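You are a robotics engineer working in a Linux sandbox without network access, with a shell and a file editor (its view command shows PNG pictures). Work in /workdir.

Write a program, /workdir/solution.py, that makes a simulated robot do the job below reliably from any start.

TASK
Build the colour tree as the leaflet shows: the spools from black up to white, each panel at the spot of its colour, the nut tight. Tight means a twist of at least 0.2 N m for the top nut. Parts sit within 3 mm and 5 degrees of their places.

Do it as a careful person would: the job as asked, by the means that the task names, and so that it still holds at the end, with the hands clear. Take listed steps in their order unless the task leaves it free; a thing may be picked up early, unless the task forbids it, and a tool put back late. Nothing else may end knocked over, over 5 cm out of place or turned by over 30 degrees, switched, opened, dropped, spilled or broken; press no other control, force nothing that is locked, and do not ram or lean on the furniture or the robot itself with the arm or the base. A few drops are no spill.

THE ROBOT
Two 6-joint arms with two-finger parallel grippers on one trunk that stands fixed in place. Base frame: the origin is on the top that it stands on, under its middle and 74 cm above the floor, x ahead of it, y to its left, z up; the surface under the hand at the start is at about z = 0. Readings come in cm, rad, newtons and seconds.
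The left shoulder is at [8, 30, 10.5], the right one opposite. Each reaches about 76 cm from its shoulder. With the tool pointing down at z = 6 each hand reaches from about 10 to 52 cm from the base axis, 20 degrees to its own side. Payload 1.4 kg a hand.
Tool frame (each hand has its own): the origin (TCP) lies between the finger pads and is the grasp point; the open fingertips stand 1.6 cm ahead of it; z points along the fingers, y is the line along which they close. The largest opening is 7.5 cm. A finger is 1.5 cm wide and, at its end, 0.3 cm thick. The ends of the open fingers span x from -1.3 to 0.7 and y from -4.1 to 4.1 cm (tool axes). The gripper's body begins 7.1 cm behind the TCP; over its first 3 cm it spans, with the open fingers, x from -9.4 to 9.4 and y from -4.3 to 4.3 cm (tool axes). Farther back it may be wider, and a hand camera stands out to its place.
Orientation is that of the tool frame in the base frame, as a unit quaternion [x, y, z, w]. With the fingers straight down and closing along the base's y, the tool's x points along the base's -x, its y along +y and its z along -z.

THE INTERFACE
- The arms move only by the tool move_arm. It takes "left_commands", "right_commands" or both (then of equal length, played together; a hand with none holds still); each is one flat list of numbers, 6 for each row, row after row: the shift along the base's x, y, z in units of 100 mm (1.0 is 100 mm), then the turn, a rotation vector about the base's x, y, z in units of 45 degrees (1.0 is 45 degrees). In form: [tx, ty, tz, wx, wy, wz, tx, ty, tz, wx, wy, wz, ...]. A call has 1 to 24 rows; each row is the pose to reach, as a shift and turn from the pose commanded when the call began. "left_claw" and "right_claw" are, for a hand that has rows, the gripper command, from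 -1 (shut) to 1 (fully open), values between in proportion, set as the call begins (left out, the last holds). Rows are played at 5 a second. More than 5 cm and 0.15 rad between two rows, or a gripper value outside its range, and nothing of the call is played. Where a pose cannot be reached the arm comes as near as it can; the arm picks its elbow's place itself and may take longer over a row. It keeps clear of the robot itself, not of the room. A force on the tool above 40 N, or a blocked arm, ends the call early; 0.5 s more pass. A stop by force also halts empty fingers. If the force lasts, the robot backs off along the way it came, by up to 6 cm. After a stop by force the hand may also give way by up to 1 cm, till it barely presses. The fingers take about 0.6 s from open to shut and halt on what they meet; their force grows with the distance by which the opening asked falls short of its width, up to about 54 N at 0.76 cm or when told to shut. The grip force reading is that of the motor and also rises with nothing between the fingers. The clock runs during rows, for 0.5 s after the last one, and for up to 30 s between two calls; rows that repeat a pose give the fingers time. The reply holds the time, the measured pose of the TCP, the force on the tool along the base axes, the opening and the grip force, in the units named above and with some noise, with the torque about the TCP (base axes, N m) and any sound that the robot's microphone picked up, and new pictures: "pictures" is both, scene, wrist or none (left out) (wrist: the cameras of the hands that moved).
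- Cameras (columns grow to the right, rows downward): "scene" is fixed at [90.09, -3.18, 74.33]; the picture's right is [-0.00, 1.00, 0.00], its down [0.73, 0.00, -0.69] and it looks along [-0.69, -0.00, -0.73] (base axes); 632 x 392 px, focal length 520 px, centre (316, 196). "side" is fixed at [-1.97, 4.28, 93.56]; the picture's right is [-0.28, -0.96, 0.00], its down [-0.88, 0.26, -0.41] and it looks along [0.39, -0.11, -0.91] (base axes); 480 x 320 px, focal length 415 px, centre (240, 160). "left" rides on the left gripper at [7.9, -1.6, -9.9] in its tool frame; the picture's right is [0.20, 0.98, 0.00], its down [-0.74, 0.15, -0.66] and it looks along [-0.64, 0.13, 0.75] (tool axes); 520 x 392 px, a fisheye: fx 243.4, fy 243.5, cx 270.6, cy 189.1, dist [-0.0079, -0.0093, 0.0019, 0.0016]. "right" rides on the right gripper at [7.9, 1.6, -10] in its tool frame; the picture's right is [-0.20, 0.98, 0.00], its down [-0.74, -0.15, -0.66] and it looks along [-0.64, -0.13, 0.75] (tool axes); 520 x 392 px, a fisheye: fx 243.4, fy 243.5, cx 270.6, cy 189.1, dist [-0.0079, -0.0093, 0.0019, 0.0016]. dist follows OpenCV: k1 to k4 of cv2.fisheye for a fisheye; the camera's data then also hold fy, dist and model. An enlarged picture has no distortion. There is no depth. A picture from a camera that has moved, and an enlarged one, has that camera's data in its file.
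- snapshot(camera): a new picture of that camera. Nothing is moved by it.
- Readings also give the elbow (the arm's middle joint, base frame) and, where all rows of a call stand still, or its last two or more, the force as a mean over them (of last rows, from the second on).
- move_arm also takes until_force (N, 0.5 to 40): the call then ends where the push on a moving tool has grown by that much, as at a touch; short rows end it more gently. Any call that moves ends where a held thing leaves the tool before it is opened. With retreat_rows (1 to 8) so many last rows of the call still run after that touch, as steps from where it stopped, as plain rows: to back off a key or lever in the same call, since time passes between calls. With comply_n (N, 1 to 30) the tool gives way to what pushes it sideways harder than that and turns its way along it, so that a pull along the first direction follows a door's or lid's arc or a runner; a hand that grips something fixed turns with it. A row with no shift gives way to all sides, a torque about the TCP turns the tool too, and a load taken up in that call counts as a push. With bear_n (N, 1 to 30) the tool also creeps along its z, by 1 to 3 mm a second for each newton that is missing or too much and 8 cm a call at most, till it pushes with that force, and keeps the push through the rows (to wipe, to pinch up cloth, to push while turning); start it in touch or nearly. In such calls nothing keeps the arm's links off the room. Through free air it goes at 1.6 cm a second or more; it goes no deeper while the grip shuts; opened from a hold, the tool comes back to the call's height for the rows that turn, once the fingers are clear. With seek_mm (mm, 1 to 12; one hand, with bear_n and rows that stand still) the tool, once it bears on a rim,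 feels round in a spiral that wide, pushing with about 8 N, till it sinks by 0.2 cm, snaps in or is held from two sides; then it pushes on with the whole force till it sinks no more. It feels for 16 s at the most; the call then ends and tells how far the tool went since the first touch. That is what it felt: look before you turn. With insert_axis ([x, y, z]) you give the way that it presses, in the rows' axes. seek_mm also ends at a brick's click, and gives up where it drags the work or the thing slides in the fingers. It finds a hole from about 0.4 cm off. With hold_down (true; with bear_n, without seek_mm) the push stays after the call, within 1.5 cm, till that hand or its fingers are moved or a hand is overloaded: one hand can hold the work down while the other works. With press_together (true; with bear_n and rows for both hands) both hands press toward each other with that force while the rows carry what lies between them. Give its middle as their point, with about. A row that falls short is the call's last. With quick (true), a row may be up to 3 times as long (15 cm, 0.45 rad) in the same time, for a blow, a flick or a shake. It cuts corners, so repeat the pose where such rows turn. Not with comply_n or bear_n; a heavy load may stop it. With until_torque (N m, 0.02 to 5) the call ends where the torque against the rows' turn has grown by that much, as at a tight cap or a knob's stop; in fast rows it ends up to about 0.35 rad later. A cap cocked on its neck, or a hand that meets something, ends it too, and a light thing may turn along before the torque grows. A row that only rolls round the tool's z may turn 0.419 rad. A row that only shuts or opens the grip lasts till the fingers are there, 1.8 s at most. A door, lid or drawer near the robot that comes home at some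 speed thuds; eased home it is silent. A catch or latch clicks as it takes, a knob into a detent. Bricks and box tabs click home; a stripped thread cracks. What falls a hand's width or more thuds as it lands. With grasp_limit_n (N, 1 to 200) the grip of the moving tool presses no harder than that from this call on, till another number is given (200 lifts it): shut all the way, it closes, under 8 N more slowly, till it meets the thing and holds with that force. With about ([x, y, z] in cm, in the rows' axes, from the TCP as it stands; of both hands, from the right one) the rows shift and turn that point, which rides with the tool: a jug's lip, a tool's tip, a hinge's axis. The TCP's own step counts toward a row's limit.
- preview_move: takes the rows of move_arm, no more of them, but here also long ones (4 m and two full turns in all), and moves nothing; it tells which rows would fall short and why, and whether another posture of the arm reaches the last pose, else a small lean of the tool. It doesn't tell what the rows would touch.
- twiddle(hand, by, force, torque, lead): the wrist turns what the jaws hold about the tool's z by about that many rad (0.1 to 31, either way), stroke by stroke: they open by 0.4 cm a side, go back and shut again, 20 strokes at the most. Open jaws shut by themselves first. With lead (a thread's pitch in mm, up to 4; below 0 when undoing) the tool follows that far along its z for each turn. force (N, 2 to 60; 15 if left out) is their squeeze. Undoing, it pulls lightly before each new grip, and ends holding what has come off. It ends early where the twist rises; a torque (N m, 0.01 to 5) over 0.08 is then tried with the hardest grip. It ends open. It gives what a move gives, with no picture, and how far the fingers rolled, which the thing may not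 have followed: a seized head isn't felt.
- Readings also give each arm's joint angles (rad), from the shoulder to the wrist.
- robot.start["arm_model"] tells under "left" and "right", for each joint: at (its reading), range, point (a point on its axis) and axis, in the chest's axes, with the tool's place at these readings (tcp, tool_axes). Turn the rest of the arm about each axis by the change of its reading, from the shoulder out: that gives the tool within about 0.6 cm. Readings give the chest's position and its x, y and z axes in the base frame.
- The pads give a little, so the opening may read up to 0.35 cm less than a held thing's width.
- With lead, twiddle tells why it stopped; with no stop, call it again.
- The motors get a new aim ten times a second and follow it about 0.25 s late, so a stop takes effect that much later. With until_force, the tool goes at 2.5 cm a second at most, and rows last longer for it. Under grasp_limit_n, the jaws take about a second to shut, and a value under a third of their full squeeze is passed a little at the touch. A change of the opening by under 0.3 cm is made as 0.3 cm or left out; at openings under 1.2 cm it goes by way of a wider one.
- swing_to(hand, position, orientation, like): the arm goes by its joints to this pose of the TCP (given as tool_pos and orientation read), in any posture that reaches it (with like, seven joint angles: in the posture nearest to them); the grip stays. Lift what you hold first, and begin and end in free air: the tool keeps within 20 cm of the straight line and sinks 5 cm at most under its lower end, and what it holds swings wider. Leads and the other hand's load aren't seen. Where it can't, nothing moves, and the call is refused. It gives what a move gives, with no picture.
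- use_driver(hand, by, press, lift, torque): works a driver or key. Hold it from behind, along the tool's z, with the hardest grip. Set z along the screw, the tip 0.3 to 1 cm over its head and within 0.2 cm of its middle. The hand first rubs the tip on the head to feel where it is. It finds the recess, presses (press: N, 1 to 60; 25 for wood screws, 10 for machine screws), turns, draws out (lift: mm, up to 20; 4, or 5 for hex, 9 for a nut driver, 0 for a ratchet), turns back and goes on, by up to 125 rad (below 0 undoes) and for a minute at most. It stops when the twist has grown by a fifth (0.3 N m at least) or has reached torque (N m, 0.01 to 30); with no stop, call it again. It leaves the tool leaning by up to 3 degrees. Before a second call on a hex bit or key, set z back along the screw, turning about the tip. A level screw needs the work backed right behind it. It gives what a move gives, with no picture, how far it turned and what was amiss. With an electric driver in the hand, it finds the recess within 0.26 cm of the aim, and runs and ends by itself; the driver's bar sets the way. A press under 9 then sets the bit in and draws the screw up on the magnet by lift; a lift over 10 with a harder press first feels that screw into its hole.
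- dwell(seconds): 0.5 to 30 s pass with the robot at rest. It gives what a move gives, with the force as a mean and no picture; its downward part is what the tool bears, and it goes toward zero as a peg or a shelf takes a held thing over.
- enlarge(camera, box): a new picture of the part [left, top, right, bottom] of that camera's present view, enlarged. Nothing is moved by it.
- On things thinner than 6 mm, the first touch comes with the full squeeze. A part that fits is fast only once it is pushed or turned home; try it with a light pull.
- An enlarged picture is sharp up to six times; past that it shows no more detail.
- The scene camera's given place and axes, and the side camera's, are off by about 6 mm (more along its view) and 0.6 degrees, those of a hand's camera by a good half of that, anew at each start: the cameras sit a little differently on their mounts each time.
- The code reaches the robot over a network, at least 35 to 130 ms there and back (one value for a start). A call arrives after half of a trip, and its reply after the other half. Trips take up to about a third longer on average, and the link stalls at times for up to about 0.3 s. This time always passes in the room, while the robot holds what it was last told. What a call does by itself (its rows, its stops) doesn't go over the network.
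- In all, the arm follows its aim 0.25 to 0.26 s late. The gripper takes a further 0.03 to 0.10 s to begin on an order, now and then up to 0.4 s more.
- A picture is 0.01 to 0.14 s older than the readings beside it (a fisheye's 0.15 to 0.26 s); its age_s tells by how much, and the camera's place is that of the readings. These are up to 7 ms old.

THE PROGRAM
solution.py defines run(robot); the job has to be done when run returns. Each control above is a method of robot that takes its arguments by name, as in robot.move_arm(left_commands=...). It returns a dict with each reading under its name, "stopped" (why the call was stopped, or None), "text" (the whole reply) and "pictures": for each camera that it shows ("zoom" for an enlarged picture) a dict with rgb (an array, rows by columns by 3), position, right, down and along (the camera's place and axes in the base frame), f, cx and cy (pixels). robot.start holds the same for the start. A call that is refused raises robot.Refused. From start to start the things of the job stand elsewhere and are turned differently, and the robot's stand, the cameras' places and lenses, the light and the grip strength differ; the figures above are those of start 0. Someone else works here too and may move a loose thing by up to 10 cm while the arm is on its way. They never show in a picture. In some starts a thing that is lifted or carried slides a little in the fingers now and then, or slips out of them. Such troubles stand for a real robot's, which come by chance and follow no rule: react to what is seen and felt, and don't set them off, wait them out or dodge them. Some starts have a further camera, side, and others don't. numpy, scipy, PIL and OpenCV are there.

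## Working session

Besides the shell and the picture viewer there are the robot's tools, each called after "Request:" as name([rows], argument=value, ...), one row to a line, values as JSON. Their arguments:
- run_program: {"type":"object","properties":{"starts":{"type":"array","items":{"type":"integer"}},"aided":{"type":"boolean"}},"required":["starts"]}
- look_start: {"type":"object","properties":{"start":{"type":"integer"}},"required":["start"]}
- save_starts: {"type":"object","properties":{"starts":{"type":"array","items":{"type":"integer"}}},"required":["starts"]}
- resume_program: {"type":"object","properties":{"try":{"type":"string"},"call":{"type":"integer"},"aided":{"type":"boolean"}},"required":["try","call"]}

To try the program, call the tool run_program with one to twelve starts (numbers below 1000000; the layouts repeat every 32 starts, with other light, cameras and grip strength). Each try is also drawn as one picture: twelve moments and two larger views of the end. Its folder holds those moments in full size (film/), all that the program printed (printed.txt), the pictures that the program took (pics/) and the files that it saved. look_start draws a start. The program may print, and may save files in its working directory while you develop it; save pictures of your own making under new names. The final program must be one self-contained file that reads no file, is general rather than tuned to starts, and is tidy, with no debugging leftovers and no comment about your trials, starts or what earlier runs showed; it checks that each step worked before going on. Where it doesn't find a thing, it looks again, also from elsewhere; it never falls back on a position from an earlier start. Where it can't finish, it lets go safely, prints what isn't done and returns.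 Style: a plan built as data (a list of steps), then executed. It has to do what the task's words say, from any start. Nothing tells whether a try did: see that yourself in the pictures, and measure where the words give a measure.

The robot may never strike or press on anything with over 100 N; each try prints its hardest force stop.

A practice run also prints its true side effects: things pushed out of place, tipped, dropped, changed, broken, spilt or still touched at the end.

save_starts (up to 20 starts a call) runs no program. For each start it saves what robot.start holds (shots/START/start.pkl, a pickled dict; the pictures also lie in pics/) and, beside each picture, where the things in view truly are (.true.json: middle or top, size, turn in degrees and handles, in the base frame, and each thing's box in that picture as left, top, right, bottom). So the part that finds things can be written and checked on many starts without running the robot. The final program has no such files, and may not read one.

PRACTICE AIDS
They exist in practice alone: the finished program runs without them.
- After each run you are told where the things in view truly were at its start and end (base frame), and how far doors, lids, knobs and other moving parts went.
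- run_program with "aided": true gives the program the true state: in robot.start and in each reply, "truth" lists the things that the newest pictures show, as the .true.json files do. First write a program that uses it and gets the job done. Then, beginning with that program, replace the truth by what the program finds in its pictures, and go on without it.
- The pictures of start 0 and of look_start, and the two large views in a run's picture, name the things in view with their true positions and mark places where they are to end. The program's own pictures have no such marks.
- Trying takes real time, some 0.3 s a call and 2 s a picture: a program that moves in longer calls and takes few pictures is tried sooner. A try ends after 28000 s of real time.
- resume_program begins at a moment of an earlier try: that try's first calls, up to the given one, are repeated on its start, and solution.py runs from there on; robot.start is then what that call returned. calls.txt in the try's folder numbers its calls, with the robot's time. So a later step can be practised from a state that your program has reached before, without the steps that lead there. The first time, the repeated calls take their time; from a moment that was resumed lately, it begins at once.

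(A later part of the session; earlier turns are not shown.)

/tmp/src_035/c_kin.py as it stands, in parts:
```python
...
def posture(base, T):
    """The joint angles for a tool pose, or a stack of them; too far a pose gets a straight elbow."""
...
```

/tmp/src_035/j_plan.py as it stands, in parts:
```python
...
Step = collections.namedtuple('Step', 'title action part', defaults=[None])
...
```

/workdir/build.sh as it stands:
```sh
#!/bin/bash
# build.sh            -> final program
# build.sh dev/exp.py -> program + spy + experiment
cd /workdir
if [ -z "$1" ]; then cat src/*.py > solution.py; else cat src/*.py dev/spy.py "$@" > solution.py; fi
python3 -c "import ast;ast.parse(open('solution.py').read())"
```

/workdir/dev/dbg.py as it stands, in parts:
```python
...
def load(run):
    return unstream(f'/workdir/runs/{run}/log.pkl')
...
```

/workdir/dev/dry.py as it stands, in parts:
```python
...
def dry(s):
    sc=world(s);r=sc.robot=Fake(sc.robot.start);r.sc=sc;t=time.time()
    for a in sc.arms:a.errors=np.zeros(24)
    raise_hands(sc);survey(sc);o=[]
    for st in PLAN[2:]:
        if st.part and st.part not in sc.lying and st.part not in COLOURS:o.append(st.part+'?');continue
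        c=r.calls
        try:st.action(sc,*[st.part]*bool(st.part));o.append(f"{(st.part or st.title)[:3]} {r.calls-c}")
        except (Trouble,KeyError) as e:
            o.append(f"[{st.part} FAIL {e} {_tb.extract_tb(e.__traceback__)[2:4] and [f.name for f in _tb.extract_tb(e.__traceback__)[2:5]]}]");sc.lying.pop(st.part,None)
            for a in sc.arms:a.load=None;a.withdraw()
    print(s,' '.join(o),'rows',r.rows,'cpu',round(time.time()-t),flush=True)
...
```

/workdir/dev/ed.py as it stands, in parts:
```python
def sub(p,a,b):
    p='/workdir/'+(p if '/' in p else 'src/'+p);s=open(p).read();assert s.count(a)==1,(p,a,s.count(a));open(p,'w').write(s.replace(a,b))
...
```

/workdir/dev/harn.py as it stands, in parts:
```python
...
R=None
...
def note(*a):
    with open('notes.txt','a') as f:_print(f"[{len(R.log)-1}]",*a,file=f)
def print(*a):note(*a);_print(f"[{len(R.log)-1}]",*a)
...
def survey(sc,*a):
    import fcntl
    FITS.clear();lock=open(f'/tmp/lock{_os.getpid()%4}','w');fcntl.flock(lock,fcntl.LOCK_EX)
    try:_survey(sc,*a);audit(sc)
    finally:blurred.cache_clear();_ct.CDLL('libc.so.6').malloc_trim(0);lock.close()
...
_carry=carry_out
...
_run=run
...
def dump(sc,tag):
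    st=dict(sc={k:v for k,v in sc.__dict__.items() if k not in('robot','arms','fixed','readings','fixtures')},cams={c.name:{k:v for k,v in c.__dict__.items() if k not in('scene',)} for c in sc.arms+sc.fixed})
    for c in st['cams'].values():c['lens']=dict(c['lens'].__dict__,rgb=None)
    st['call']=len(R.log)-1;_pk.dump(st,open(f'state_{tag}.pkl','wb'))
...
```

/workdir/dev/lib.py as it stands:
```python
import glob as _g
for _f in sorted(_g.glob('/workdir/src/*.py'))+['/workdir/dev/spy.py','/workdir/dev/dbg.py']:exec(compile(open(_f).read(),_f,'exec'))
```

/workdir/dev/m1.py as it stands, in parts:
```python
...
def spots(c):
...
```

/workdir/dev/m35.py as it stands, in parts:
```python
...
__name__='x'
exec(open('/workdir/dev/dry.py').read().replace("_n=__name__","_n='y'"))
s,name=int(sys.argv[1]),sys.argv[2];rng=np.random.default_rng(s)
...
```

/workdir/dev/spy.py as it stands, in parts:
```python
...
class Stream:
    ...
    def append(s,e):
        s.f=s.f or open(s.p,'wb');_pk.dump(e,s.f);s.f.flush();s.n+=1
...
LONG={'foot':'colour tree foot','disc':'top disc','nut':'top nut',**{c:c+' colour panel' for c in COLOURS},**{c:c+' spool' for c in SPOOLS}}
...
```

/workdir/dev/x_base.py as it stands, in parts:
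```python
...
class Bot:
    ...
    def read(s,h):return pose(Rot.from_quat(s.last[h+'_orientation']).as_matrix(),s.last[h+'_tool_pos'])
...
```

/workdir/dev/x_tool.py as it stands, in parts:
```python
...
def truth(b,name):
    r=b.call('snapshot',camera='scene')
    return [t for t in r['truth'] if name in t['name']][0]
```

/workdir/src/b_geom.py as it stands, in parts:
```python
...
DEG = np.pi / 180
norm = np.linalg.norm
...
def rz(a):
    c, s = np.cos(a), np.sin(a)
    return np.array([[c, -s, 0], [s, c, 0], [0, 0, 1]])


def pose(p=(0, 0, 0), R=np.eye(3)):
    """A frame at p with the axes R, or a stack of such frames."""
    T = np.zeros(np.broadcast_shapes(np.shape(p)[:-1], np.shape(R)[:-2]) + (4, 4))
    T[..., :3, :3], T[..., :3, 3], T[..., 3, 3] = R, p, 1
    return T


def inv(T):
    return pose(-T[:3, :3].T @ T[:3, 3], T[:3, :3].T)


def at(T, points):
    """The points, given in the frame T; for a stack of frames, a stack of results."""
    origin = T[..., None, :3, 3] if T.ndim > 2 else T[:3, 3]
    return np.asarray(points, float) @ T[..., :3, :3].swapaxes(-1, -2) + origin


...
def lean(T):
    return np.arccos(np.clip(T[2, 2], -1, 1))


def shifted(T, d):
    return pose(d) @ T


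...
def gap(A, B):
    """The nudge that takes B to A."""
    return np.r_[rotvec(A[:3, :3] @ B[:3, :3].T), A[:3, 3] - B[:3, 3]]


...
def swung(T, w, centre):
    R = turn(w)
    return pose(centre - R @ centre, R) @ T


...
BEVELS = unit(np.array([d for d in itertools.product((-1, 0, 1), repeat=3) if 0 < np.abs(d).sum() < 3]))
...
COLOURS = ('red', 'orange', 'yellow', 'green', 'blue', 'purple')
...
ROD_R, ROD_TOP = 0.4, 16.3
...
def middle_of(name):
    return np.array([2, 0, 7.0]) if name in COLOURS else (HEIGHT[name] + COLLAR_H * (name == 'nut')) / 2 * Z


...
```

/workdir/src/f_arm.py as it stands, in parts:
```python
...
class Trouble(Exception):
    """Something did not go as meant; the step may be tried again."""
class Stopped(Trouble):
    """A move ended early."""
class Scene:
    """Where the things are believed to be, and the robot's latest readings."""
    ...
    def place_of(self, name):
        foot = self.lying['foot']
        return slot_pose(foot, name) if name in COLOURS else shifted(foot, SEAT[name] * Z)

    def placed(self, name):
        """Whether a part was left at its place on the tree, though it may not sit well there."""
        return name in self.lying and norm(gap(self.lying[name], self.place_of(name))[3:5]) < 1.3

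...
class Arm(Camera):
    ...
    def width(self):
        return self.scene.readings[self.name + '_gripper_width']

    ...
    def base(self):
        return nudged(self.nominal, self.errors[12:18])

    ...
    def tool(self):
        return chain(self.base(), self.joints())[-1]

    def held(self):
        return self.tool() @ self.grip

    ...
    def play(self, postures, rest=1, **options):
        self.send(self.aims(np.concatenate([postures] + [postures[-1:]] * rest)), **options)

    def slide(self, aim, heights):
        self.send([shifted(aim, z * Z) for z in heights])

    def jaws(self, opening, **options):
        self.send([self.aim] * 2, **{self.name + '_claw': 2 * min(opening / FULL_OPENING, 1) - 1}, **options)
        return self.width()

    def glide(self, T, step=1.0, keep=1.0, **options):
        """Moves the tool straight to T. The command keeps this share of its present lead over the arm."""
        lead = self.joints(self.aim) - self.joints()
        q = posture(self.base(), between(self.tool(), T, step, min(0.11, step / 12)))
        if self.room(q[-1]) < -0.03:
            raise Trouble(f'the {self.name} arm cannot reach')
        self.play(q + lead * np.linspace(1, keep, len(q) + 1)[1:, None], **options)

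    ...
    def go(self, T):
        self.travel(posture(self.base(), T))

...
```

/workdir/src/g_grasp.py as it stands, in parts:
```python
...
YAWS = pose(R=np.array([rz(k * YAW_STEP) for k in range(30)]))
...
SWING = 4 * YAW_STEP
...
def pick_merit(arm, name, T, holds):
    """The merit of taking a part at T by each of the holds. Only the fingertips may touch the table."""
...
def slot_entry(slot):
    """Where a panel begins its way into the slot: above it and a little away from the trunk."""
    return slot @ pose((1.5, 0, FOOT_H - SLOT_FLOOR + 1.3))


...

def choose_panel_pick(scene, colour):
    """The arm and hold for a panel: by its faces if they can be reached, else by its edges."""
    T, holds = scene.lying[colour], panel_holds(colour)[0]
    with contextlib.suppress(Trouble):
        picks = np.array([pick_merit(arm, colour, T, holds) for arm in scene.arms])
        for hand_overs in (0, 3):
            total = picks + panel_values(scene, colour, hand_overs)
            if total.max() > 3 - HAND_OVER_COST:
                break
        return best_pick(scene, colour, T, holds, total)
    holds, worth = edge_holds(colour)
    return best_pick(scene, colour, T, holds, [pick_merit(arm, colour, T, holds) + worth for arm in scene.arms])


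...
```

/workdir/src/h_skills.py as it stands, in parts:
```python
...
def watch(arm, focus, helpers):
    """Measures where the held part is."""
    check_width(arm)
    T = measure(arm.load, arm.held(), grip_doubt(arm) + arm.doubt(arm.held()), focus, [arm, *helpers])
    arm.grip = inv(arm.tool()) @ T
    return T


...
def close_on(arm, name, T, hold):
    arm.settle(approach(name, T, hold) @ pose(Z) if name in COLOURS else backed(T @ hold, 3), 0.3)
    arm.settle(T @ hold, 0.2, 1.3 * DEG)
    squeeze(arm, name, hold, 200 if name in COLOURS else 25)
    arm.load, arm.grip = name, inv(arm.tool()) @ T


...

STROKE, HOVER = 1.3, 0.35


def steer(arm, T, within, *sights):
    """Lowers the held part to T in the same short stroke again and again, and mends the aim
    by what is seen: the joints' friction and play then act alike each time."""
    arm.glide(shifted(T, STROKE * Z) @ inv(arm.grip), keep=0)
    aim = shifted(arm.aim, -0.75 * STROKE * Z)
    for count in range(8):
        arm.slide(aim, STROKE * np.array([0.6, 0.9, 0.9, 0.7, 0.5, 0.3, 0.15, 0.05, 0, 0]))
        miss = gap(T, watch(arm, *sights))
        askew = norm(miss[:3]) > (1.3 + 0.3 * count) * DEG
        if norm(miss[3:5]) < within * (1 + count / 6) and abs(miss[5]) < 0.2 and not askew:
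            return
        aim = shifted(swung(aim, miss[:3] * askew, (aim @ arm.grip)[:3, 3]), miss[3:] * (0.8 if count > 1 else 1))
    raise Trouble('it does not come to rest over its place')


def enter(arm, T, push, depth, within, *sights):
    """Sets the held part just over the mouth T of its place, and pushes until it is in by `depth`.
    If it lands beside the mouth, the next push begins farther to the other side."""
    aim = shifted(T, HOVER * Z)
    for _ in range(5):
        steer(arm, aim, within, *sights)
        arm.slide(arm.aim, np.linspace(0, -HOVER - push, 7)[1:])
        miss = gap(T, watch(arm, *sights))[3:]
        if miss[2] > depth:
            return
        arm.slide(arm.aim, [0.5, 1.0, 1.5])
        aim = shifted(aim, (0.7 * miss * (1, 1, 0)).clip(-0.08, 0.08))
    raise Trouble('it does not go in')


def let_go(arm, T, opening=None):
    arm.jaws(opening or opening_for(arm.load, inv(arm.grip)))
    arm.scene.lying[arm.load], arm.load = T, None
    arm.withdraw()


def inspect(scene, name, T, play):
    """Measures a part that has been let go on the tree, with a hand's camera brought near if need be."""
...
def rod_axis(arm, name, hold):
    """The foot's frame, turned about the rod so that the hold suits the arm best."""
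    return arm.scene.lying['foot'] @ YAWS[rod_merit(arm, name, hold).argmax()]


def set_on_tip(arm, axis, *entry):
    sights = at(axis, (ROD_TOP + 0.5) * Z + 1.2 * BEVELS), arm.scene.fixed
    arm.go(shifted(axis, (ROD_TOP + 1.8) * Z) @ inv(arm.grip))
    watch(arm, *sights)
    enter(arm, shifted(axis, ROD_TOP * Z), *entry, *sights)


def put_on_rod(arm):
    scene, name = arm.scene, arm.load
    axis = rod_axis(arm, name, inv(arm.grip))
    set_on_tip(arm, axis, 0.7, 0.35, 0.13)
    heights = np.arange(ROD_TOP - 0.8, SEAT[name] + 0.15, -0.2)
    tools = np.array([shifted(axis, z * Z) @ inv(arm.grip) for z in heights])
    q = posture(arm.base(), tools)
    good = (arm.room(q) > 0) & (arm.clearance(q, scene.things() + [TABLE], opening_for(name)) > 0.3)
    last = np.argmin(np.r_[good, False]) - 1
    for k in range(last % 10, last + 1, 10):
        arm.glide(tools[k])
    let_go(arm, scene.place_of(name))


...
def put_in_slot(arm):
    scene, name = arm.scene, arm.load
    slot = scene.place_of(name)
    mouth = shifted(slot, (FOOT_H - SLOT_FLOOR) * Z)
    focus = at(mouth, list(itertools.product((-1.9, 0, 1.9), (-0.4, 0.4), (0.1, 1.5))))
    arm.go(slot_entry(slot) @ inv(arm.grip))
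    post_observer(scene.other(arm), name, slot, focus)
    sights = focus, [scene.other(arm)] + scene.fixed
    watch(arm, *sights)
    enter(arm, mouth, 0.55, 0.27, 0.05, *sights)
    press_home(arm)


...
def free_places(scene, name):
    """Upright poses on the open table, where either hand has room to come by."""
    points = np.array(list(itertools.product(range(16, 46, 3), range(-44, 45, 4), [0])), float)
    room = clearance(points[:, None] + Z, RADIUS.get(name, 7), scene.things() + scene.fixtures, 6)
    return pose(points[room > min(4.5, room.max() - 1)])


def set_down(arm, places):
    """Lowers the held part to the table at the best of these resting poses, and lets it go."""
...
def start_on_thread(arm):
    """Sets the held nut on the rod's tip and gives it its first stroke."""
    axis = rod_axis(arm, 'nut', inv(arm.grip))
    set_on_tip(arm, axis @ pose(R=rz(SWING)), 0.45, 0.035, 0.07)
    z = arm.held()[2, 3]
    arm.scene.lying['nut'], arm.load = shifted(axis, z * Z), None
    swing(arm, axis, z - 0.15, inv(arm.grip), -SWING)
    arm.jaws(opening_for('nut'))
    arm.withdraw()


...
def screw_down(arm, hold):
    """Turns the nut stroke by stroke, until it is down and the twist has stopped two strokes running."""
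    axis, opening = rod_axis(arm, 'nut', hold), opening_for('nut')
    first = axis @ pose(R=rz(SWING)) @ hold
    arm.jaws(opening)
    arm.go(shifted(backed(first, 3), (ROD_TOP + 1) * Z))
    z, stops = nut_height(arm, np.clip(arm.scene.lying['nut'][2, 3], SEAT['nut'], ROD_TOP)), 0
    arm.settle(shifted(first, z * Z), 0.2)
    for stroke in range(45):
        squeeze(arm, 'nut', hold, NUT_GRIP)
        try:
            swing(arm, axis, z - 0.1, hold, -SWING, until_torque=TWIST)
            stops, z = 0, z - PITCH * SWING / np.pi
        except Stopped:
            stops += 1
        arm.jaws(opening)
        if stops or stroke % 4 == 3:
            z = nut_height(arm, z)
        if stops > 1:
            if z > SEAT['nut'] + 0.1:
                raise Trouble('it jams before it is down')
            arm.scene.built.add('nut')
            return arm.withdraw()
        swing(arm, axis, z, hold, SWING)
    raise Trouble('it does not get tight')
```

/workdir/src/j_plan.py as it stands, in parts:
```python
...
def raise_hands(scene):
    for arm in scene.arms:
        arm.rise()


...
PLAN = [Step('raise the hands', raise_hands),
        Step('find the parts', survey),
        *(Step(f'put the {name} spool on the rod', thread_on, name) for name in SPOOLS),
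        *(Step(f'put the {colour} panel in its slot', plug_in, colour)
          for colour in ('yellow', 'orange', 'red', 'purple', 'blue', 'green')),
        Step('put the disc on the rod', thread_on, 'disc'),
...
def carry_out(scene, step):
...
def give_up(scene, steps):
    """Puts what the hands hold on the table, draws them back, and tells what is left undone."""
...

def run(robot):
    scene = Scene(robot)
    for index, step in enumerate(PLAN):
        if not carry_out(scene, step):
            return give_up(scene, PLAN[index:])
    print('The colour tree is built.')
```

```bash
cd /workdir; cat src/e_find.py; sed -n 1,144p src/c_kin.py
```

```text
# ---------------------------------------------------------------- searching the table
# Pictures are redrawn as seen from above, at the heights where a thing shows a feature.
# A template is a list of (feature, height, points, weight), tried at every place and turn.

GRID = 0.4
PLACES = np.stack(np.meshgrid(np.arange(-4, 60, GRID), np.arange(-76, 76, GRID), indexing='ij'), -1)
# How much lighter and bluer than the table a part's top looks (logarithms), and the spread of each.
LOOK = {'black': (-0.58, 0.21, 0.2, 0.11), 'dark grey': (-0.23, 0.21, 0.15, 0.1), 'middle grey': (0.17, 0.21, 0.15, 0.1),
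        'light grey': (0.45, 0.22, 0.17, 0.1), 'white': (0.68, 0.24, 0.2, 0.11), 'disc': (0.48, 0.24, 0.22, 0.11),
        'nut': (0.1, -0.6, 0.5, 0.3), 'foot': (-0.45, 0.25, 0.3, 0.2)}


class Survey:
    """A view with its bird's-eye pictures; what the robot's arms hide in it is left out."""

    def __init__(self, view, arms):
        self.view, self.levels = view, {}
        coarse = np.stack(np.meshgrid(*[np.arange(3, n, 6) for n in view.size]), -1)
        covered = hidden(view.eye + 250 * view.ray(coarse.reshape(-1, 2)), view.eye, arms + FIXTURES)
        covered = cv2.dilate(np.uint8(covered.reshape(coarse.shape[:2])), np.ones((3, 3), np.uint8))
        self.covered = cv2.resize(covered, tuple(view.size), interpolation=cv2.INTER_NEAREST)
        rgb, weight = self.level(0.0)
        logs = np.log(rgb + np.float32(5))
        usual = np.median(logs[weight > 0], axis=0) if weight.any() else 0
        step = logs - usual
        plain = np.float32((weight > 0) & (np.ptp(step, axis=-1) < 0.1) & (np.abs(step[..., 1]) < 0.5))[..., None]
        self.table = np.float32(usual + cv2.blur(step * plain, (31, 31)) / (cv2.blur(plain, (31, 31))[..., None] + 0.02))

    def level(self, z):
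        """The picture drawn at this height, and how much each place in it counts."""
        if z not in self.levels:
            view, points = self.view, np.insert(PLACES, 2, z, axis=-1)
            uv, way = view.pixel(points), view.eye - points
            distance = norm(way, axis=-1)
            seen = view.holds(uv) & (way @ view.T[:3, 2] < 0) & (sample(self.covered, uv) == 0)
            weight = seen * (view.f[0] / distance / 6).clip(0, 1) * (way[..., 2] / distance * 2.5 - 0.5).clip(0, 1)
            self.levels[z] = np.uint8(view.colour(uv)), np.uint8(255 * weight)
        rgb, weight = self.levels[z]
        return rgb, weight / np.float32(255)

    def shade(self, z):
        """How much lighter and how much bluer than the table each place is."""
        step = np.log(self.level(z)[0] + np.float32(5)) - self.table
        return step.mean(-1), step[..., 2] - step[..., 0]

    def feature(self, name, z):
        """How much each place looks like a kind of part, or like a colour (name, least strength)."""
        if name not in LOOK:
            return (likeness(self.level(z)[0], name[0]) / name[1] * 2.5 - 2).clip(0, 1)
        (light, blue), (light_is, blue_is, light_by, blue_by) = self.shade(z), LOOK[name]
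        return np.exp(-0.5 * (((light - light_is) / light_by) ** 2 + ((blue - blue_is) / blue_by) ** 2))


def circles(*radii, centre=(0, 0)):
    a = np.arange(40) * np.pi / 20
    return np.concatenate([np.c_[np.cos(a), np.sin(a)] * r + centre for r in radii])


def round_template(name):
    r, z = RADIUS[name], 1.2 if name == 'nut' else HEIGHT[name]
    return [(name, z, circles(*np.linspace(0.75, r - 0.3, 4)), 1.3), (name, z, circles(r + 0.6, r + 1.1), -1.3),
            (name, z, circles(0.1), -0.3)]


def sideways_template(name):
    r, z = RADIUS[name], round(1.7 * RADIUS[name], 1)
    return [(name, z, circles(0.3, 0.7), 0.7), (name, z, circles(r + 0.7, r + 1.2), -0.7)]


def foot_template():
    template = [('foot', FOOT_H, circles(3, 4, 5), 0.3), ('foot', FOOT_H, circles(9.5), -0.3)]
    for k, colour in enumerate(COLOURS):
        spot = (rz(k * np.pi / 3) @ X * SPOT_AT)[:2]
        template += [((colour, 0.22), FOOT_H, circles(0.2, 0.45, centre=spot), 0.15),
                     ((colour, 0.22), FOOT_H, circles(1.5, centre=spot), -0.15)]
    return template


def standing_template(colour):
    def strip(x0, x1, y=0.0):
        return np.linspace((x0, y), (x1, y), 30) - (TAB_W / 2, 0)
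    tint = colour, TINT[colour][2]
    template = [(tint, 15.5, strip(0, 4), -0.1)]
    for row, cells in enumerate(CELLS[colour]):
        z, end = round(STAND_FLOOR + TAB_H + (row + 0.5) * CELL_H, 1), cells * CELL_W
        template += [(tint, z, strip(0.2, end - 0.2), 0.08 * cells),
                     (tint, z, np.r_[strip(-1.6, -0.4), strip(end + 0.4, end + 1.6)], -0.16),
                     (tint, z, np.r_[strip(0, end, -1.5), strip(0, end, 1.5)], -0.04 * cells)]
    return template


def flat_template(colour, T):
    points = np.array(list(itertools.product(*[np.arange(-11, 11, 0.3)] * 2, [THICK / 2])))
    outside = clearance(points[:, None], 0, moved(SHAPE[colour], T))
    tint = colour, TINT[colour][2]
    return [(tint, 0.8, points[outside < 0, :2], 1.2), (tint, 0.8, points[abs(outside - 0.9) < 0.5, :2], -1.2)]


def sweep(surveys, template, turns=1, count=6):
    """The best few places and turns of a template on the table, as (score, pose)."""
    maps = {}
    for name, z in {part[:2] for part in template}:
        weights = [survey.level(z)[1] for survey in surveys]
        maps[name, z] = sum(s.feature(name, z) * w for s, w in zip(surveys, weights)) / (sum(weights) + 0.2)
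    half = int(max(norm(part[2], axis=1).max() for part in template) / GRID) + 2
    scores = np.zeros((turns,) + PLACES.shape[:2], np.float32)
    for k, (key, image) in itertools.product(range(turns), maps.items()):
        kernel = np.zeros((2 * half + 1,) * 2, np.float32)
        for _, _, points, weight in (part for part in template if part[:2] == key):
            cells = np.rint(points @ rz(2 * np.pi * k / turns)[:2, :2].T / GRID).astype(int) + half
            np.add.at(kernel, tuple(cells.T), weight / len(points))
        scores[k] += cv2.filter2D(np.float32(image), -1, kernel, borderType=cv2.BORDER_CONSTANT)
    best = np.argwhere((scores >= maximum_filter(scores, (turns // 4 + 1, 11, 11), mode='wrap')) & (scores > 0.1))
    best = best[np.argsort(-scores[tuple(best.T)])[:count]]
    return [(scores[k, i, j], pose((*PLACES[i, j], 0), rz(2 * np.pi * k / turns))) for k, i, j in best]


def examine(surveys, name, T, blockers):
    """Fits a part near T to the pictures that show that place best."""
    middle = at(T, middle_of(name))
    cell = tuple(np.rint((middle[:2] - PLACES[0, 0]) / GRID).astype(int).clip(0, np.subtract(PLACES.shape[:2], 1)))

    def clarity(survey):
        sharpness = min(survey.view.f[0] / norm(survey.view.eye - middle), 20)
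        weight = survey.level(8.1 if middle[2] > 5 else 2.4)[1][cell]
        return weight and weight * sharpness * (1 - hidden(corners(name, T), survey.view.eye, blockers).mean())

    cov, met, count = resting_doubt(name, T, 0.6), 0, 20
    for survey in sorted(filter(clarity, surveys), key=clarity)[:-6:-1]:
        blur = doubt(T, 0.35, 0.5 * DEG, survey.view.eye)
        T, cov, found = refine([survey.view], model_of(name), T, cov, blur, blockers, 1)
        met, count = met + found.support * found.count, count + found.count
    return Fit(T, cov, met, count)


def candidates(surveys, name, blockers, fallen):
    """Poses in which a part may be, each with its worth. One that has fallen may lie any way up."""
    if name in COLOURS:
        faces = [grounded(name, rx(side * np.pi / 2)) for side in (-1, 1) if fallen]
        ways = [(standing_template(name), [pose(STAND_FLOOR * Z)]), *((flat_template(name, T), [T]) for T in faces)]
    else:
        ends = [grounded(name, ry(a * DEG)) for a in ((0, 180) if fallen and name == 'nut' else (0,))]
        sides = [grounded(name, rz(a * DEG) @ ry(np.pi / 2)) for a in range(0, 360 if name == 'nut' else 180, 30)]
        ways = [(round_template(name), ends), *[(sideways_template(name), sides)] * (fallen and name != 'disc')]
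    for template, rests in ways:
        for score, T in sweep(surveys, template, *((48, 4) if name in COLOURS else (1, 10 if name == 'nut' else 6))):
            if name in COLOURS or clearance(at(T, [0.5 * Z]), 0, blockers + FIXTURES) > 0.5:
                fits = [examine(surveys, name, T @ rest, blockers) for rest in rests]
                found = max(fits, key=lambda f: (f.support - 0.4) * f.count)
                yield found.support + 0.5 * score, found.T


def find_panel(surveys, colour, blockers, fallen):
    return max([(0.55, None), *candidates(surveys, colour, blockers, colour in fallen)], key=lambda pair: pair[0])[1]


def find_rounds(surveys, names, blockers, fallen):
    """The poses of the turned parts. The spools look alike, so the places are shared out among all."""
    places, worths, poses = [], np.zeros((len(names), 20 * len(names))), {}
    for row, name in enumerate(names):
        for worth, T in candidates(surveys, name, blockers, name in fallen):
            if worth > 0.72:
                middle = at(T, middle_of(name))
                column = next((k for k, p in enumerate(places) if norm(p - middle) < 2), len(places))
                places += [middle] * (column == len(places))
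                if worth > worths[row, column]:
                    worths[row, column], poses[row, column] = worth, T
    return {names[row]: poses[row, column] for row, column in zip(*linear_sum_assignment(-worths)) if worths[row, column]}


# ---------------------------------------------------------------- the robot's shape and reach

BASES = dict(left=(6, 30, 10.5), right=(6, -30, 10.5))
UPPER_ARM, FOREARM, FOREARM_BEND, WRIST_LINK = 26.4, 25.225, 0.2402, 7.4
WRIST = np.array([-4.4, 0, -16.63])
LINKS = ((0, 0, 0), (2, 0, 0), (0, 0, UPPER_ARM), ry(-FOREARM_BEND) @ Z * FOREARM, (0, 0, WRIST_LINK), (0, 0, 0))
AXES = (2, 1, 1, 1, 0, 2)
LOW = np.array([-2.58, -1.535, 0.035, -1.535, -1.535, -2.059])
HIGH = np.array([2.58, 2.059, 3.054, 1.535, 1.535, 2.059])
LEVERS = np.array([40, 45, 38, 28, 22, 14])
FULL_OPENING, FINGERTIP = 7.5, 1.6
# Cuts through a finger in the tool frame: z, least x, greatest x, thickness.
FINGER = np.array([(-6.5, -10, 0.8, 4), (-5.3, -9, 0.8, 3.2), (-4, -6, 0.8, 2.2), (-2, -4, 0.8, 1.2),
                   (0, -2.2, 0.75, 0.6), (FINGERTIP, -0.8, 0.7, 0.3)])


def chain(base, q):
    """The frames of the six links and of the tool, for one posture or a stack of them."""
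    q = np.asarray(q, float)
    frames = [base]
    for joint, (axis, link) in enumerate(zip(AXES, LINKS)):
        a, b = (axis + 1) % 3, (axis + 2) % 3
        T = np.tile(pose(link), q.shape[:-1] + (1, 1))
        T[..., a, a] = T[..., b, b] = np.cos(q[..., joint])
        T[..., b, a] = np.sin(q[..., joint])
        T[..., a, b] = -T[..., b, a]
        frames.append(frames[-1] @ T)
    return frames[1:] + [frames[-1] @ pose(-WRIST)]


def posture(base, T):
    """The joint angles for a tool pose, or a stack of them; too far a pose gets a straight elbow."""
    T = inv(base) @ T
    R, w = T[..., :3, :3], T[..., :3, :3] @ WRIST + T[..., :3, 3]
    yaw = np.arctan2(w[..., 1], w[..., 0])
    c, s = np.cos(yaw)[..., None], np.sin(yaw)[..., None]
    ahead, beside = c * R[..., 0, :] + s * R[..., 1, :], c * R[..., 1, :] - s * R[..., 0, :]
    pitch = np.arctan2(ahead[..., 2], R[..., 2, 2])
    r = np.hypot(w[..., 0], w[..., 1]) - LINKS[1][0] - WRIST_LINK * np.sin(pitch)
    z = w[..., 2] - WRIST_LINK * np.cos(pitch)
    elbow = np.arccos(np.clip((r * r + z * z - UPPER_ARM ** 2 - FOREARM ** 2) / (2 * UPPER_ARM * FOREARM), -1, 1))
    shoulder = np.arctan2(r, z) - np.arctan2(FOREARM * np.sin(elbow), UPPER_ARM + FOREARM * np.cos(elbow))
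    elbow = elbow + FOREARM_BEND
    return np.stack([yaw, shoulder, elbow, wrap(pitch - shoulder - elbow),
                     -np.arcsin(beside[..., 2].clip(-1, 1)), np.arctan2(beside[..., 0], beside[..., 1])], -1)


def beads(a, b, radius):
    """Balls (x, y, z, radius) that fill the rod from a to b."""
    n = int(norm(np.subtract(b, a)) / (1.3 * radius)) + 2
    return np.c_[np.linspace(a, b, n), np.full(n, radius)]


@functools.lru_cache
def hand_balls(opening, camera_y):
    balls = [beads((-4.4, 0, -11), (-4.4, 0, -18), 3.2), beads((0, 0, -12), (6.5, camera_y, -11.5), 1.1),
             [(8.3, camera_y, -10.5, 2.0)]]
    balls += [beads((x, -4.2, -7.3), (x, 4.2, -7.3), 1.7) for x in (-8.2, -5.6, -3, -0.6)]
    for z in (1.3, 0.7, 0, -0.8, -1.6, -2.5, -3.6, -5.1):
        x0, x1, thick = (np.interp(z, FINGER[:, 0], FINGER[:, k]) for k in (1, 2, 3))
        r = max(0.3, thick / 2)
        for y in np.array([-0.5, 0.5]) * (opening + thick):
            balls.append(beads((x0 + r, y, z), (x1 - r, y, z), r))
    return np.concatenate(balls)


@functools.lru_cache
def hand_solids(opening, camera_y):
    solids = [Solid([(x, side * (opening / 2 + y), z) for z, x0, x1, thick in cuts
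                     for x in (x0, x1) for y in (0, thick)])
              for side in (-1, 1) for cuts in (FINGER[:3], FINGER[2:])]
    return solids + [box((-9.5, -5.5, -8.6), (0.8, 5.5, -6)), drum(3, -20, -8.6, x=-4.4),
                     box((-1.5, -1.6, -13.2), (6, 1.6, -10.8))]


@functools.lru_cache
def load_balls(name):
    if name in COLOURS:
        r = THICK / 2
        return np.concatenate([beads((x, 0, low[2] + r), (x, 0, high[2] - r), 0.6) * [1, 1, 1, r / 0.6]
                               for low, high in panel_boxes(name) for x in np.linspace(low[0] + r, high[0] - r, 7)])
    rim = [(RADIUS[name] - 0.5) * rz(a) @ X for a in np.arange(12) * np.pi / 6] + [0 * X]
    return np.concatenate([beads(p + 0.4 * Z, p + (HEIGHT[name] - 0.4) * Z, 0.55) for p in rim])


CAMERA_BOX = box((-1.7, -1.7, -3), (1.7, 1.7, -0.2))
# The links as rods: frame, one end, other end, radius.
RODS = ((1, (0, 0, 13), (0, 0, UPPER_ARM), 4.5), (2, (-4, 0, 3), LINKS[3], 4.2), (3, (0, 0, 0), (-4, 0, 2), 3.8),
        (3, (-7.3, 0, WRIST_LINK), (0, 0, WRIST_LINK), 3.6))
LINK_BALLS = [(frame, beads(a, b, r)) for frame, a, b, r in RODS]
LINK_SOLIDS = [(frame, Solid([np.add(end, r * d) for end in (a, b) for d in BEVELS])) for frame, a, b, r in RODS]
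TABLE = box((-60, -120, -10), (120, 120, 0))
# The space that the arms stay out of while they do not know what stands on the table: all but that at their feet.
UNKNOWN = [box((24, -90, 0), (70, 90, 16)), *(box((0, y, 0), (24, y1, 16)) for y, y1 in ((-90, -48), (-12, 12), (48, 90))),
           box((0, -90, 0), (24, 90, 5))]
# The mast and the arms' feet.
FIXTURES = [drum(4.8, 0, 7), drum(2.6, 7, 90), *(drum(5, 0, z + 3, x, y) for x, y, z in BASES.values())]
# About where the robot's controller, going by its readings, does not let an arm go.
KEEP_OUT = [drum(9, 0, 14, -3), *(drum(8.5, 0, 14, 3.6, y) for _, y, _ in BASES.values())]


def leaflet_zone(left, right):
    """The space beyond the work in which the leaflet leans back."""
    return Solid([(x, y, z) for x, z in ((50, 0), (57, 28), (90, 28), (90, 0)) for y in (left, right)])


def plan_path(start, goal, free, low, high, rounds=400):
    """Postures from start to goal whose straight links are all free, or None."""
    rng = np.random.default_rng(1)

    def link(a, b):
        n = int(np.abs((b - a) * LEVERS).sum() / 1.5) + 2
        return all(free(np.linspace(a, b, k)[1:]).all() for k in (min(n, 6), n))

    def branch(tree, index):
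        return [] if index is None else branch(tree, tree[index][1]) + [tree[index][0]]

    def nearest(tree, q):
        return int(np.argmin([norm((node - q) * LEVERS) for node, _ in tree]))

    if link(start, goal):
        return [start, goal]
    trees = [(start, None)], [(goal, None)]
    for round_ in range(rounds):
        own, other = trees if round_ % 2 else trees[::-1]
        raised = own[0][0] - np.array([0, 1, rng.uniform(-1, 1), 0, 0, 0]) * rng.uniform(0.1, 0.7)
        wish = np.clip(raised if round_ < 30 else rng.uniform(low, high), low, high)
        i = 0 if round_ < 30 else nearest(own, wish)
        way = wish - own[i][0]
        new = own[i][0] + way * min(1, rng.uniform(5, 40) / norm(way * LEVERS + 1e-9))
        if link(own[i][0], new):
            own.append((new, i))
            j = nearest(other, new)
            if link(new, other[j][0]):
                path = branch(own, len(own) - 1) + branch(other, j)[::-1]
                path = path if own is trees[0] else path[::-1]
                short = [0]
                while short[-1] < len(path) - 1:
                    i = short[-1]
                    short.append(next((k for k in range(len(path) - 1, i + 1, -1) if link(path[i], path[k])), i + 1))
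                return [path[k] for k in short]
    return None
```

```bash
cd /workdir; export OMP_NUM_THREADS=1 OPENBLAS_NUM_THREADS=1; cp -r src /tmp/src_036a; python3 - <<'E'
exec(open('dev/ed.py').read())
s=open('src/h_skills.py').read()
a=s.index("STROKE, HOVER = 1.3, 0.35");b=s.index("def let_go(")
s=s[:a]+'''STROKE, HOVER = 1.3, 0.35
# Where a part is tried, one place after another, from where the cameras see its mouth.
TAPS = 0.12 * np.array([(0, 0), (0, 1), (0, -1), (0, 2), (0, -2), (1.2, 0.5), (-1.2, -0.5), (1.2, -1.5), (-1.2, 1.5),
                        (0, 3), (0, -3)])


def stroke(arm, aim):
    """Lifts the hand and lowers it to an aim, always alike, so that the joints' friction and play act alike."""
    arm.slide(aim, STROKE * np.array([0.6, 0.9, 0.9, 0.7, 0.5, 0.3, 0.15, 0.05, 0, 0]))


def steer(arm, T):
    """Mends the aim, stroke by stroke, until the readings have the held part at T."""
    for count in range(4):
        miss = gap(T, arm.held())
        askew = norm(miss[:3]) > 1.3 * DEG
        if norm(miss[3:5]) < 0.04 + 0.015 * count and abs(miss[5]) < 0.12 and not askew:
            return
        aim = swung(arm.aim, miss[:3] * askew, (arm.aim @ arm.grip)[:3, 3])
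        stroke(arm, shifted(aim, miss[3:] * (0.7 if count else 0.9)))


def taps(arm, T, push, *sights):
    """Sets the held part over the mouth T of its place and pushes it down, again and again at nearby spots.
    After each push it tells by how much the hand was held back."""
    arm.glide(shifted(T, STROKE * Z) @ inv(arm.grip), keep=0)
    aim = shifted(arm.aim, -0.75 * STROKE * Z)
    for offset in TAPS:
        hover = T @ pose((*offset, HOVER))
        stroke(arm, aim)
        steer(arm, hover)
        for _ in range(3):
            believed = arm.held()
            surprise = norm(gap(watch(arm, *sights), believed)[3:])
            steer(arm, hover)
            if surprise < 0.15:
                break
        aim, before = arm.aim, arm.held()[2, 3]
        arm.slide(aim, np.linspace(0, -HOVER - push, 7)[1:])
        yield HOVER + push - (before - arm.held()[2, 3])
        arm.slide(arm.aim, [0.5, 1.0, 1.5])
    raise Trouble('it does not go in')


def enter(arm, T, *sights):
    """Taps the held part on the mouth T of its place until it sinks in freely."""
    next(lag for lag in taps(arm, T, 0.65, *sights) if lag < 0.26)
    arm.grip = inv(arm.tool()) @ shifted(T, (arm.held()[2, 3] - T[2, 3]) * Z)


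'''+s[b:]
open('src/h_skills.py','w').write(s)
sub('h_skills.py','''def set_on_tip(arm, axis, *entry):
    sights = at(axis, (ROD_TOP + 0.5) * Z + 1.2 * BEVELS), arm.scene.fixed
    arm.go(shifted(axis, (ROD_TOP + 1.8) * Z) @ inv(arm.grip))
    watch(arm, *sights)
    enter(arm, shifted(axis, ROD_TOP * Z), *entry, *sights)
''','''def bring_over_tip(arm, tip):
    """Brings the held part over the rod's tip, and tells what to watch there and with which cameras."""
    sights = at(tip, 0.5 * Z + 1.2 * BEVELS), arm.scene.fixed
    arm.go(shifted(tip, 1.8 * Z) @ inv(arm.grip))
    watch(arm, *sights)
    return sights
''')
sub('h_skills.py','''    set_on_tip(arm, axis, 0.7, 0.35, 0.13)
''','''    tip = shifted(axis, ROD_TOP * Z)
    enter(arm, tip, *bring_over_tip(arm, tip))
''')
sub('h_skills.py',"enter(arm, mouth, 0.55, 0.27, 0.05, *sights)","enter(arm, mouth, *sights)")
sub('h_skills.py','''    set_on_tip(arm, axis @ pose(R=rz(SWING)), 0.45, 0.035, 0.07)
''','''    tip = axis @ pose(ROD_TOP * Z, rz(SWING))
    sights = bring_over_tip(arm, tip)
    next(lag for lag in taps(arm, tip, 0.45, *sights) if watch(arm, *sights)[2, 3] < tip[2, 3] - 0.035)
''')
sub('h_skills.py',"200 if name in COLOURS else 25)","200 if name in COLOURS else 35)")
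sub('h_skills.py',"    for stroke in range(45):","    for count in range(45):")
sub('h_skills.py',"if stops or stroke % 4 == 3:","if stops or count % 4 == 3:")
sub('j_plan.py','''def run(robot):
    scene = Scene(robot)
    for index, step in enumerate(PLAN):
        if not carry_out(scene, step):
            return give_up(scene, PLAN[index:])
''','''def next_step(scene, steps):
    """The first of the steps, unless it is for a panel that cannot be taken before its neighbours are gone."""
    panels = itertools.takewhile(lambda step: step.action is plug_in, steps)
    return next((step for step in panels if not hemmed_in(scene, step.part)), steps[0])


def run(robot):
    scene, steps = Scene(robot), list(PLAN)
    while steps:
        step = next_step(scene, steps)
        if not carry_out(scene, step):
            return give_up(scene, steps)
        steps.remove(step)
''')
sub('g_grasp.py','''def choose_panel_pick(''','''def hemmed_in(scene, colour):
    """Whether a panel that is still to be built in lies where no hand has room to take it."""
    if colour not in scene.lying or scene.placed(colour):
        return False
    merits = (pick_merit(arm, colour, scene.lying[colour], holds)
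              for holds, _ in (panel_holds(colour), edge_holds(colour)) for arm in scene.arms)
    return not any(np.isfinite(merit).any() for merit in merits)


def choose_panel_pick(''')
sub('dev/dry.py',"    for st in PLAN[2:]:\n","    steps=list(PLAN[2:])\n    while steps:\n        st=next_step(sc,steps);steps.remove(st)\n")
E
python3 dev/dry.py 8 & python3 dev/dry.py 6; wait
```

```text
6 bla 17 dar 18 mid 18 lig 15 whi 16 yel 41 ora 23 red 22 pur 43 blu 32 gre 21 dis 16 nut 52 red 1 ora 2 yel 0 gre 0 blu 2 pur 0 cle 1 rows 3009 cpu 63
8 bla 19 dar 21 mid 17 lig 15 whi 15 ora 52 red 43 pur 53 blu 33 gre 39 yel 42 dis 16 nut 50 red 2 ora 3 yel 0 gre 0 blu 3 pur 1 cle 1 rows 3837 cpu 88
```

```bash
cd /workdir; export OMP_NUM_THREADS=1 OPENBLAS_NUM_THREADS=1; cat > dev/starts.py <<'E'
exec(open('/workdir/dev/lib.py').read())
o={}
for d in sorted(glob.glob('/workdir/runs/03[2-9]*/log.pkl')+glob.glob('/workdir/runs/0[4-9]*/log.pkl')):
    s=pickle.load(open(d,'rb'))[2];o[int(d.split('start')[1].split('/')[0])]=[round(v,1) for v in s['left_tool_pos']+s['right_tool_pos']]
for k in range(16):
    s=pickle.load(open(f'/workdir/shots/{k}/start.pkl','rb'));o[k]=[round(v,1) for v in s['left_tool_pos']+s['right_tool_pos']]
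for k in sorted(o,key=lambda k:k%32):print(k,o[k])
E
python3 dev/starts.py
```

```text
32 [40.0, 29.6, 11.4, 30.9, -29.7, 13.0]
0 [40.0, 29.6, 11.4, 30.9, -29.7, 13.0]
33 [38.9, 21.9, 13.2, 39.9, -29.7, 13.1]
1 [38.9, 21.9, 13.2, 39.9, -29.7, 13.1]
34 [39.9, 29.6, 13.0, 40.0, -29.7, 13.1]
66 [40.0, 29.6, 13.0, 39.9, -29.7, 13.1]
2 [40.0, 29.6, 13.0, 40.0, -29.7, 13.0]
35 [30.8, 29.7, 13.0, 40.0, -29.7, 13.1]
3 [30.8, 29.7, 13.0, 40.0, -29.7, 13.1]
36 [40.0, 29.7, 13.7, 39.9, -29.7, 13.1]
4 [40.0, 29.9, 13.6, 39.9, -29.7, 13.1]
37 [40.0, 29.6, 13.3, 40.0, -29.7, 13.1]
5 [39.9, 29.6, 13.2, 40.0, -29.7, 13.1]
38 [40.0, 29.6, 13.0, 39.9, -29.8, 13.1]
70 [40.0, 29.6, 13.0, 39.9, -29.8, 13.1]
6 [39.9, 29.6, 12.9, 39.9, -29.8, 13.1]
39 [26.0, 46.9, 12.9, 39.9, -29.7, 13.1]
7 [26.0, 46.8, 12.9, 39.9, -29.7, 13.1]
8 [40.0, 29.7, 13.1, 15.8, -53.7, 13.1]
41 [40.0, 29.6, 13.0, 39.9, -29.7, 13.1]
9 [40.0, 29.6, 13.0, 40.0, -29.7, 13.1]
42 [40.0, 29.8, 13.1, 39.9, -29.9, 13.0]
10 [40.0, 29.7, 13.1, 40.0, -29.9, 13.1]
43 [22.3, 50.8, 13.0, 39.9, -29.7, 13.1]
11 [22.3, 50.8, 13.0, 40.0, -29.7, 13.1]
76 [39.9, 29.6, 12.1, 40.0, -29.7, 13.1]
12 [40.0, 29.6, 12.1, 40.0, -29.6, 13.1]
77 [17.4, 53.1, 13.0, 39.9, -29.7, 13.1]
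13 [17.4, 53.1, 13.0, 39.9, -29.7, 13.1]
46 [30.9, 29.7, 12.9, 30.9, -29.7, 13.1]
14 [30.9, 29.7, 12.9, 30.8, -29.7, 13.0]
15 [15.7, 53.9, 13.2, 39.9, -29.7, 13.1]
```

```bash
cd /workdir; export OMP_NUM_THREADS=1 OPENBLAS_NUM_THREADS=1; cat > dev/starts.py <<'E'
# signature of each start that was run or saved -> /workdir/dev/sig.pkl
exec(open('/workdir/dev/lib.py').read())
o={}
sig=lambda s:np.r_[s['pictures']['scene']['position'],s['pictures']['left']['f']]
for d in sorted(glob.glob('/workdir/runs/03[2-9]*/log.pkl')+glob.glob('/workdir/runs/0[4-9]*/log.pkl')):
    s=pickle.load(open(d,'rb'))[2];k=int(d.split('start')[1].split('/')[0])
    if k in o and norm(o[k]-sig(s))>.01:print('differs',k,o[k],sig(s))
    o[k]=sig(s)
for d in glob.glob('/workdir/shots/*/start.pkl'):o[int(d.split('/')[-2])]=sig(pickle.load(open(d,'rb')))
pickle.dump(o,open('/workdir/dev/sig.pkl','wb'));print(sorted(o));print(min(norm(o[a]-o[b]) for a in o for b in o if a!=b))
E
python3 dev/starts.py
cat >> dev/harn.py <<'E'
def which(r):
    s=r.start;g=np.r_[s['pictures']['scene']['position'],s['pictures']['left']['f']]
    return next((k for k,v in _pk.load(open('/workdir/dev/sig.pkl','rb')).items() if norm(v-g)<.02),None)
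_taps=taps
def taps(arm,T,push,*s):
    for lag in _taps(arm,T,push,*s):
        note('  tap lag',round(lag,2),'Fz',round(arm.scene.readings[arm.name+'_contact_force'][2]),(inv(T)@arm.held())[:3,3]);yield lag
def drop(arm,goal,rng):
    route=arm.route(posture(arm.base(),goal));k=rng.integers(len(route))
    arm.play(route[:k+1],rest=0);note('DROP',arm.load,arm.held()[:3,3]);arm.jaws(min(7.5,arm.width()+2.5));arm.jaws(0)
    raise Stopped('dropped')
def truly(name):
    t=R.truth.get(LONG[name]);return t and (np.array(t['centre']),t['tilt'],t['yaw'])
def drop_test(sc,todo,seed):
    rng=np.random.default_rng(seed)
    for name,count,finish in todo:
        left=[count]
        def act(sc,name):
            if sc.placed(name):return finish(sc,name)
            if name in sc.lying:note(' at',at(sc.lying[name],middle_of(name)),round(lean(sc.lying[name])/DEG),'true',truly(name))
            arm=(fetch_panel if name in COLOURS else fetch_round)(sc,name);note('FETCHED',name)
            if left[0]:
                left[0]-=1;dump(sc,f'{name}{left[0]}')
                drop(arm,(slot_entry(sc.place_of(name)) if name in COLOURS else shifted(rod_axis(arm,name,inv(arm.grip)),18.1*Z))@inv(arm.grip),rng)
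            if finish:return finish(sc,name)
            set_down(arm,free_places(sc,name)[:,None]@YAWS)
        globals()['ATTEMPTS']=count+3;note('>> drops',name)
        ok=_carry(sc,Step(name,act,name));note('RESULT',name,ok,'left',left[0],'true',truly(name))
        if not ok:
            for a in sc.arms:
                with contextlib.suppress(Trouble):
                    if a.load:give_up(sc,[])
E
cat > dev/e16.py <<'E'
_enter=enter
def grid(arm,T,*sights):
    g=_taps(arm,T,0.65,*sights);lag=next(g);arm.slide(arm.aim,[.5,1,1.5]);aim=shifted(arm.aim,-.5*Z);note('grid first',round(lag,2))
    for offs in([(0,y) for y in np.arange(-.35,.36,.07)],[(x,None) for x in np.arange(-.36,.37,.12)]):
        o=[];ins=[]
        for x,y in offs:
            y=mid if y is None else y
            stroke(arm,aim);steer(arm,T@pose((x,y,HOVER)));aim=arm.aim;p=(inv(T)@arm.held())[:3,3]
            arm.slide(aim,np.linspace(0,-1,7)[1:]);lag=1-(p[2]-(inv(T)@arm.held())[2,3]);arm.slide(arm.aim,[.5,1,1.5])
            o.append(f"({p[0]:.2f},{p[1]:.2f}){lag:.2f}")
            if lag<.26:ins.append(y)
        mid=np.mean(ins) if ins else 0;note('grid',' '.join(o));stroke(arm,aim);watch(arm,*sights)
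def enter(arm,T,*sights):
    if S==41 and arm.load in('black','yellow','blue'):grid(arm,T,*sights)
    _enter(arm,T,*sights)
def main(r):
    global S
    S=which(r);note('start',S)
    if S==41:return _run(r)
    sc=Scene(r);raise_hands(sc);survey(sc)
    if S==38:drop_test(sc,[('black',2,thread_on),('yellow',2,plug_in)],1)
    elif S==66:drop_test(sc,[('nut',2,None),('orange',1,plug_in),('disc',1,None)],2)
    elif S==70:drop_test(sc,[('disc',0,None),('red',1,plug_in),('white',1,None)],3)
    else:
        steps=[s for s in PLAN[7:13]]
        while steps:
            st=next_step(sc,steps);steps.remove(st);globals()['ATTEMPTS']=3
            if not carry_out(sc,st):give_up(sc,[st])
E
./build.sh dev/harn.py dev/e16.py
```

```text
[0, 1, 2, 3, 4, 5, 6, 7, 8, 9, 10, 11, 12, 13, 14, 15, 32, 33, 34, 35, 36, 37, 38, 39, 41, 42, 43, 46, 66, 70, 76, 77]
0.41424630354415876
```

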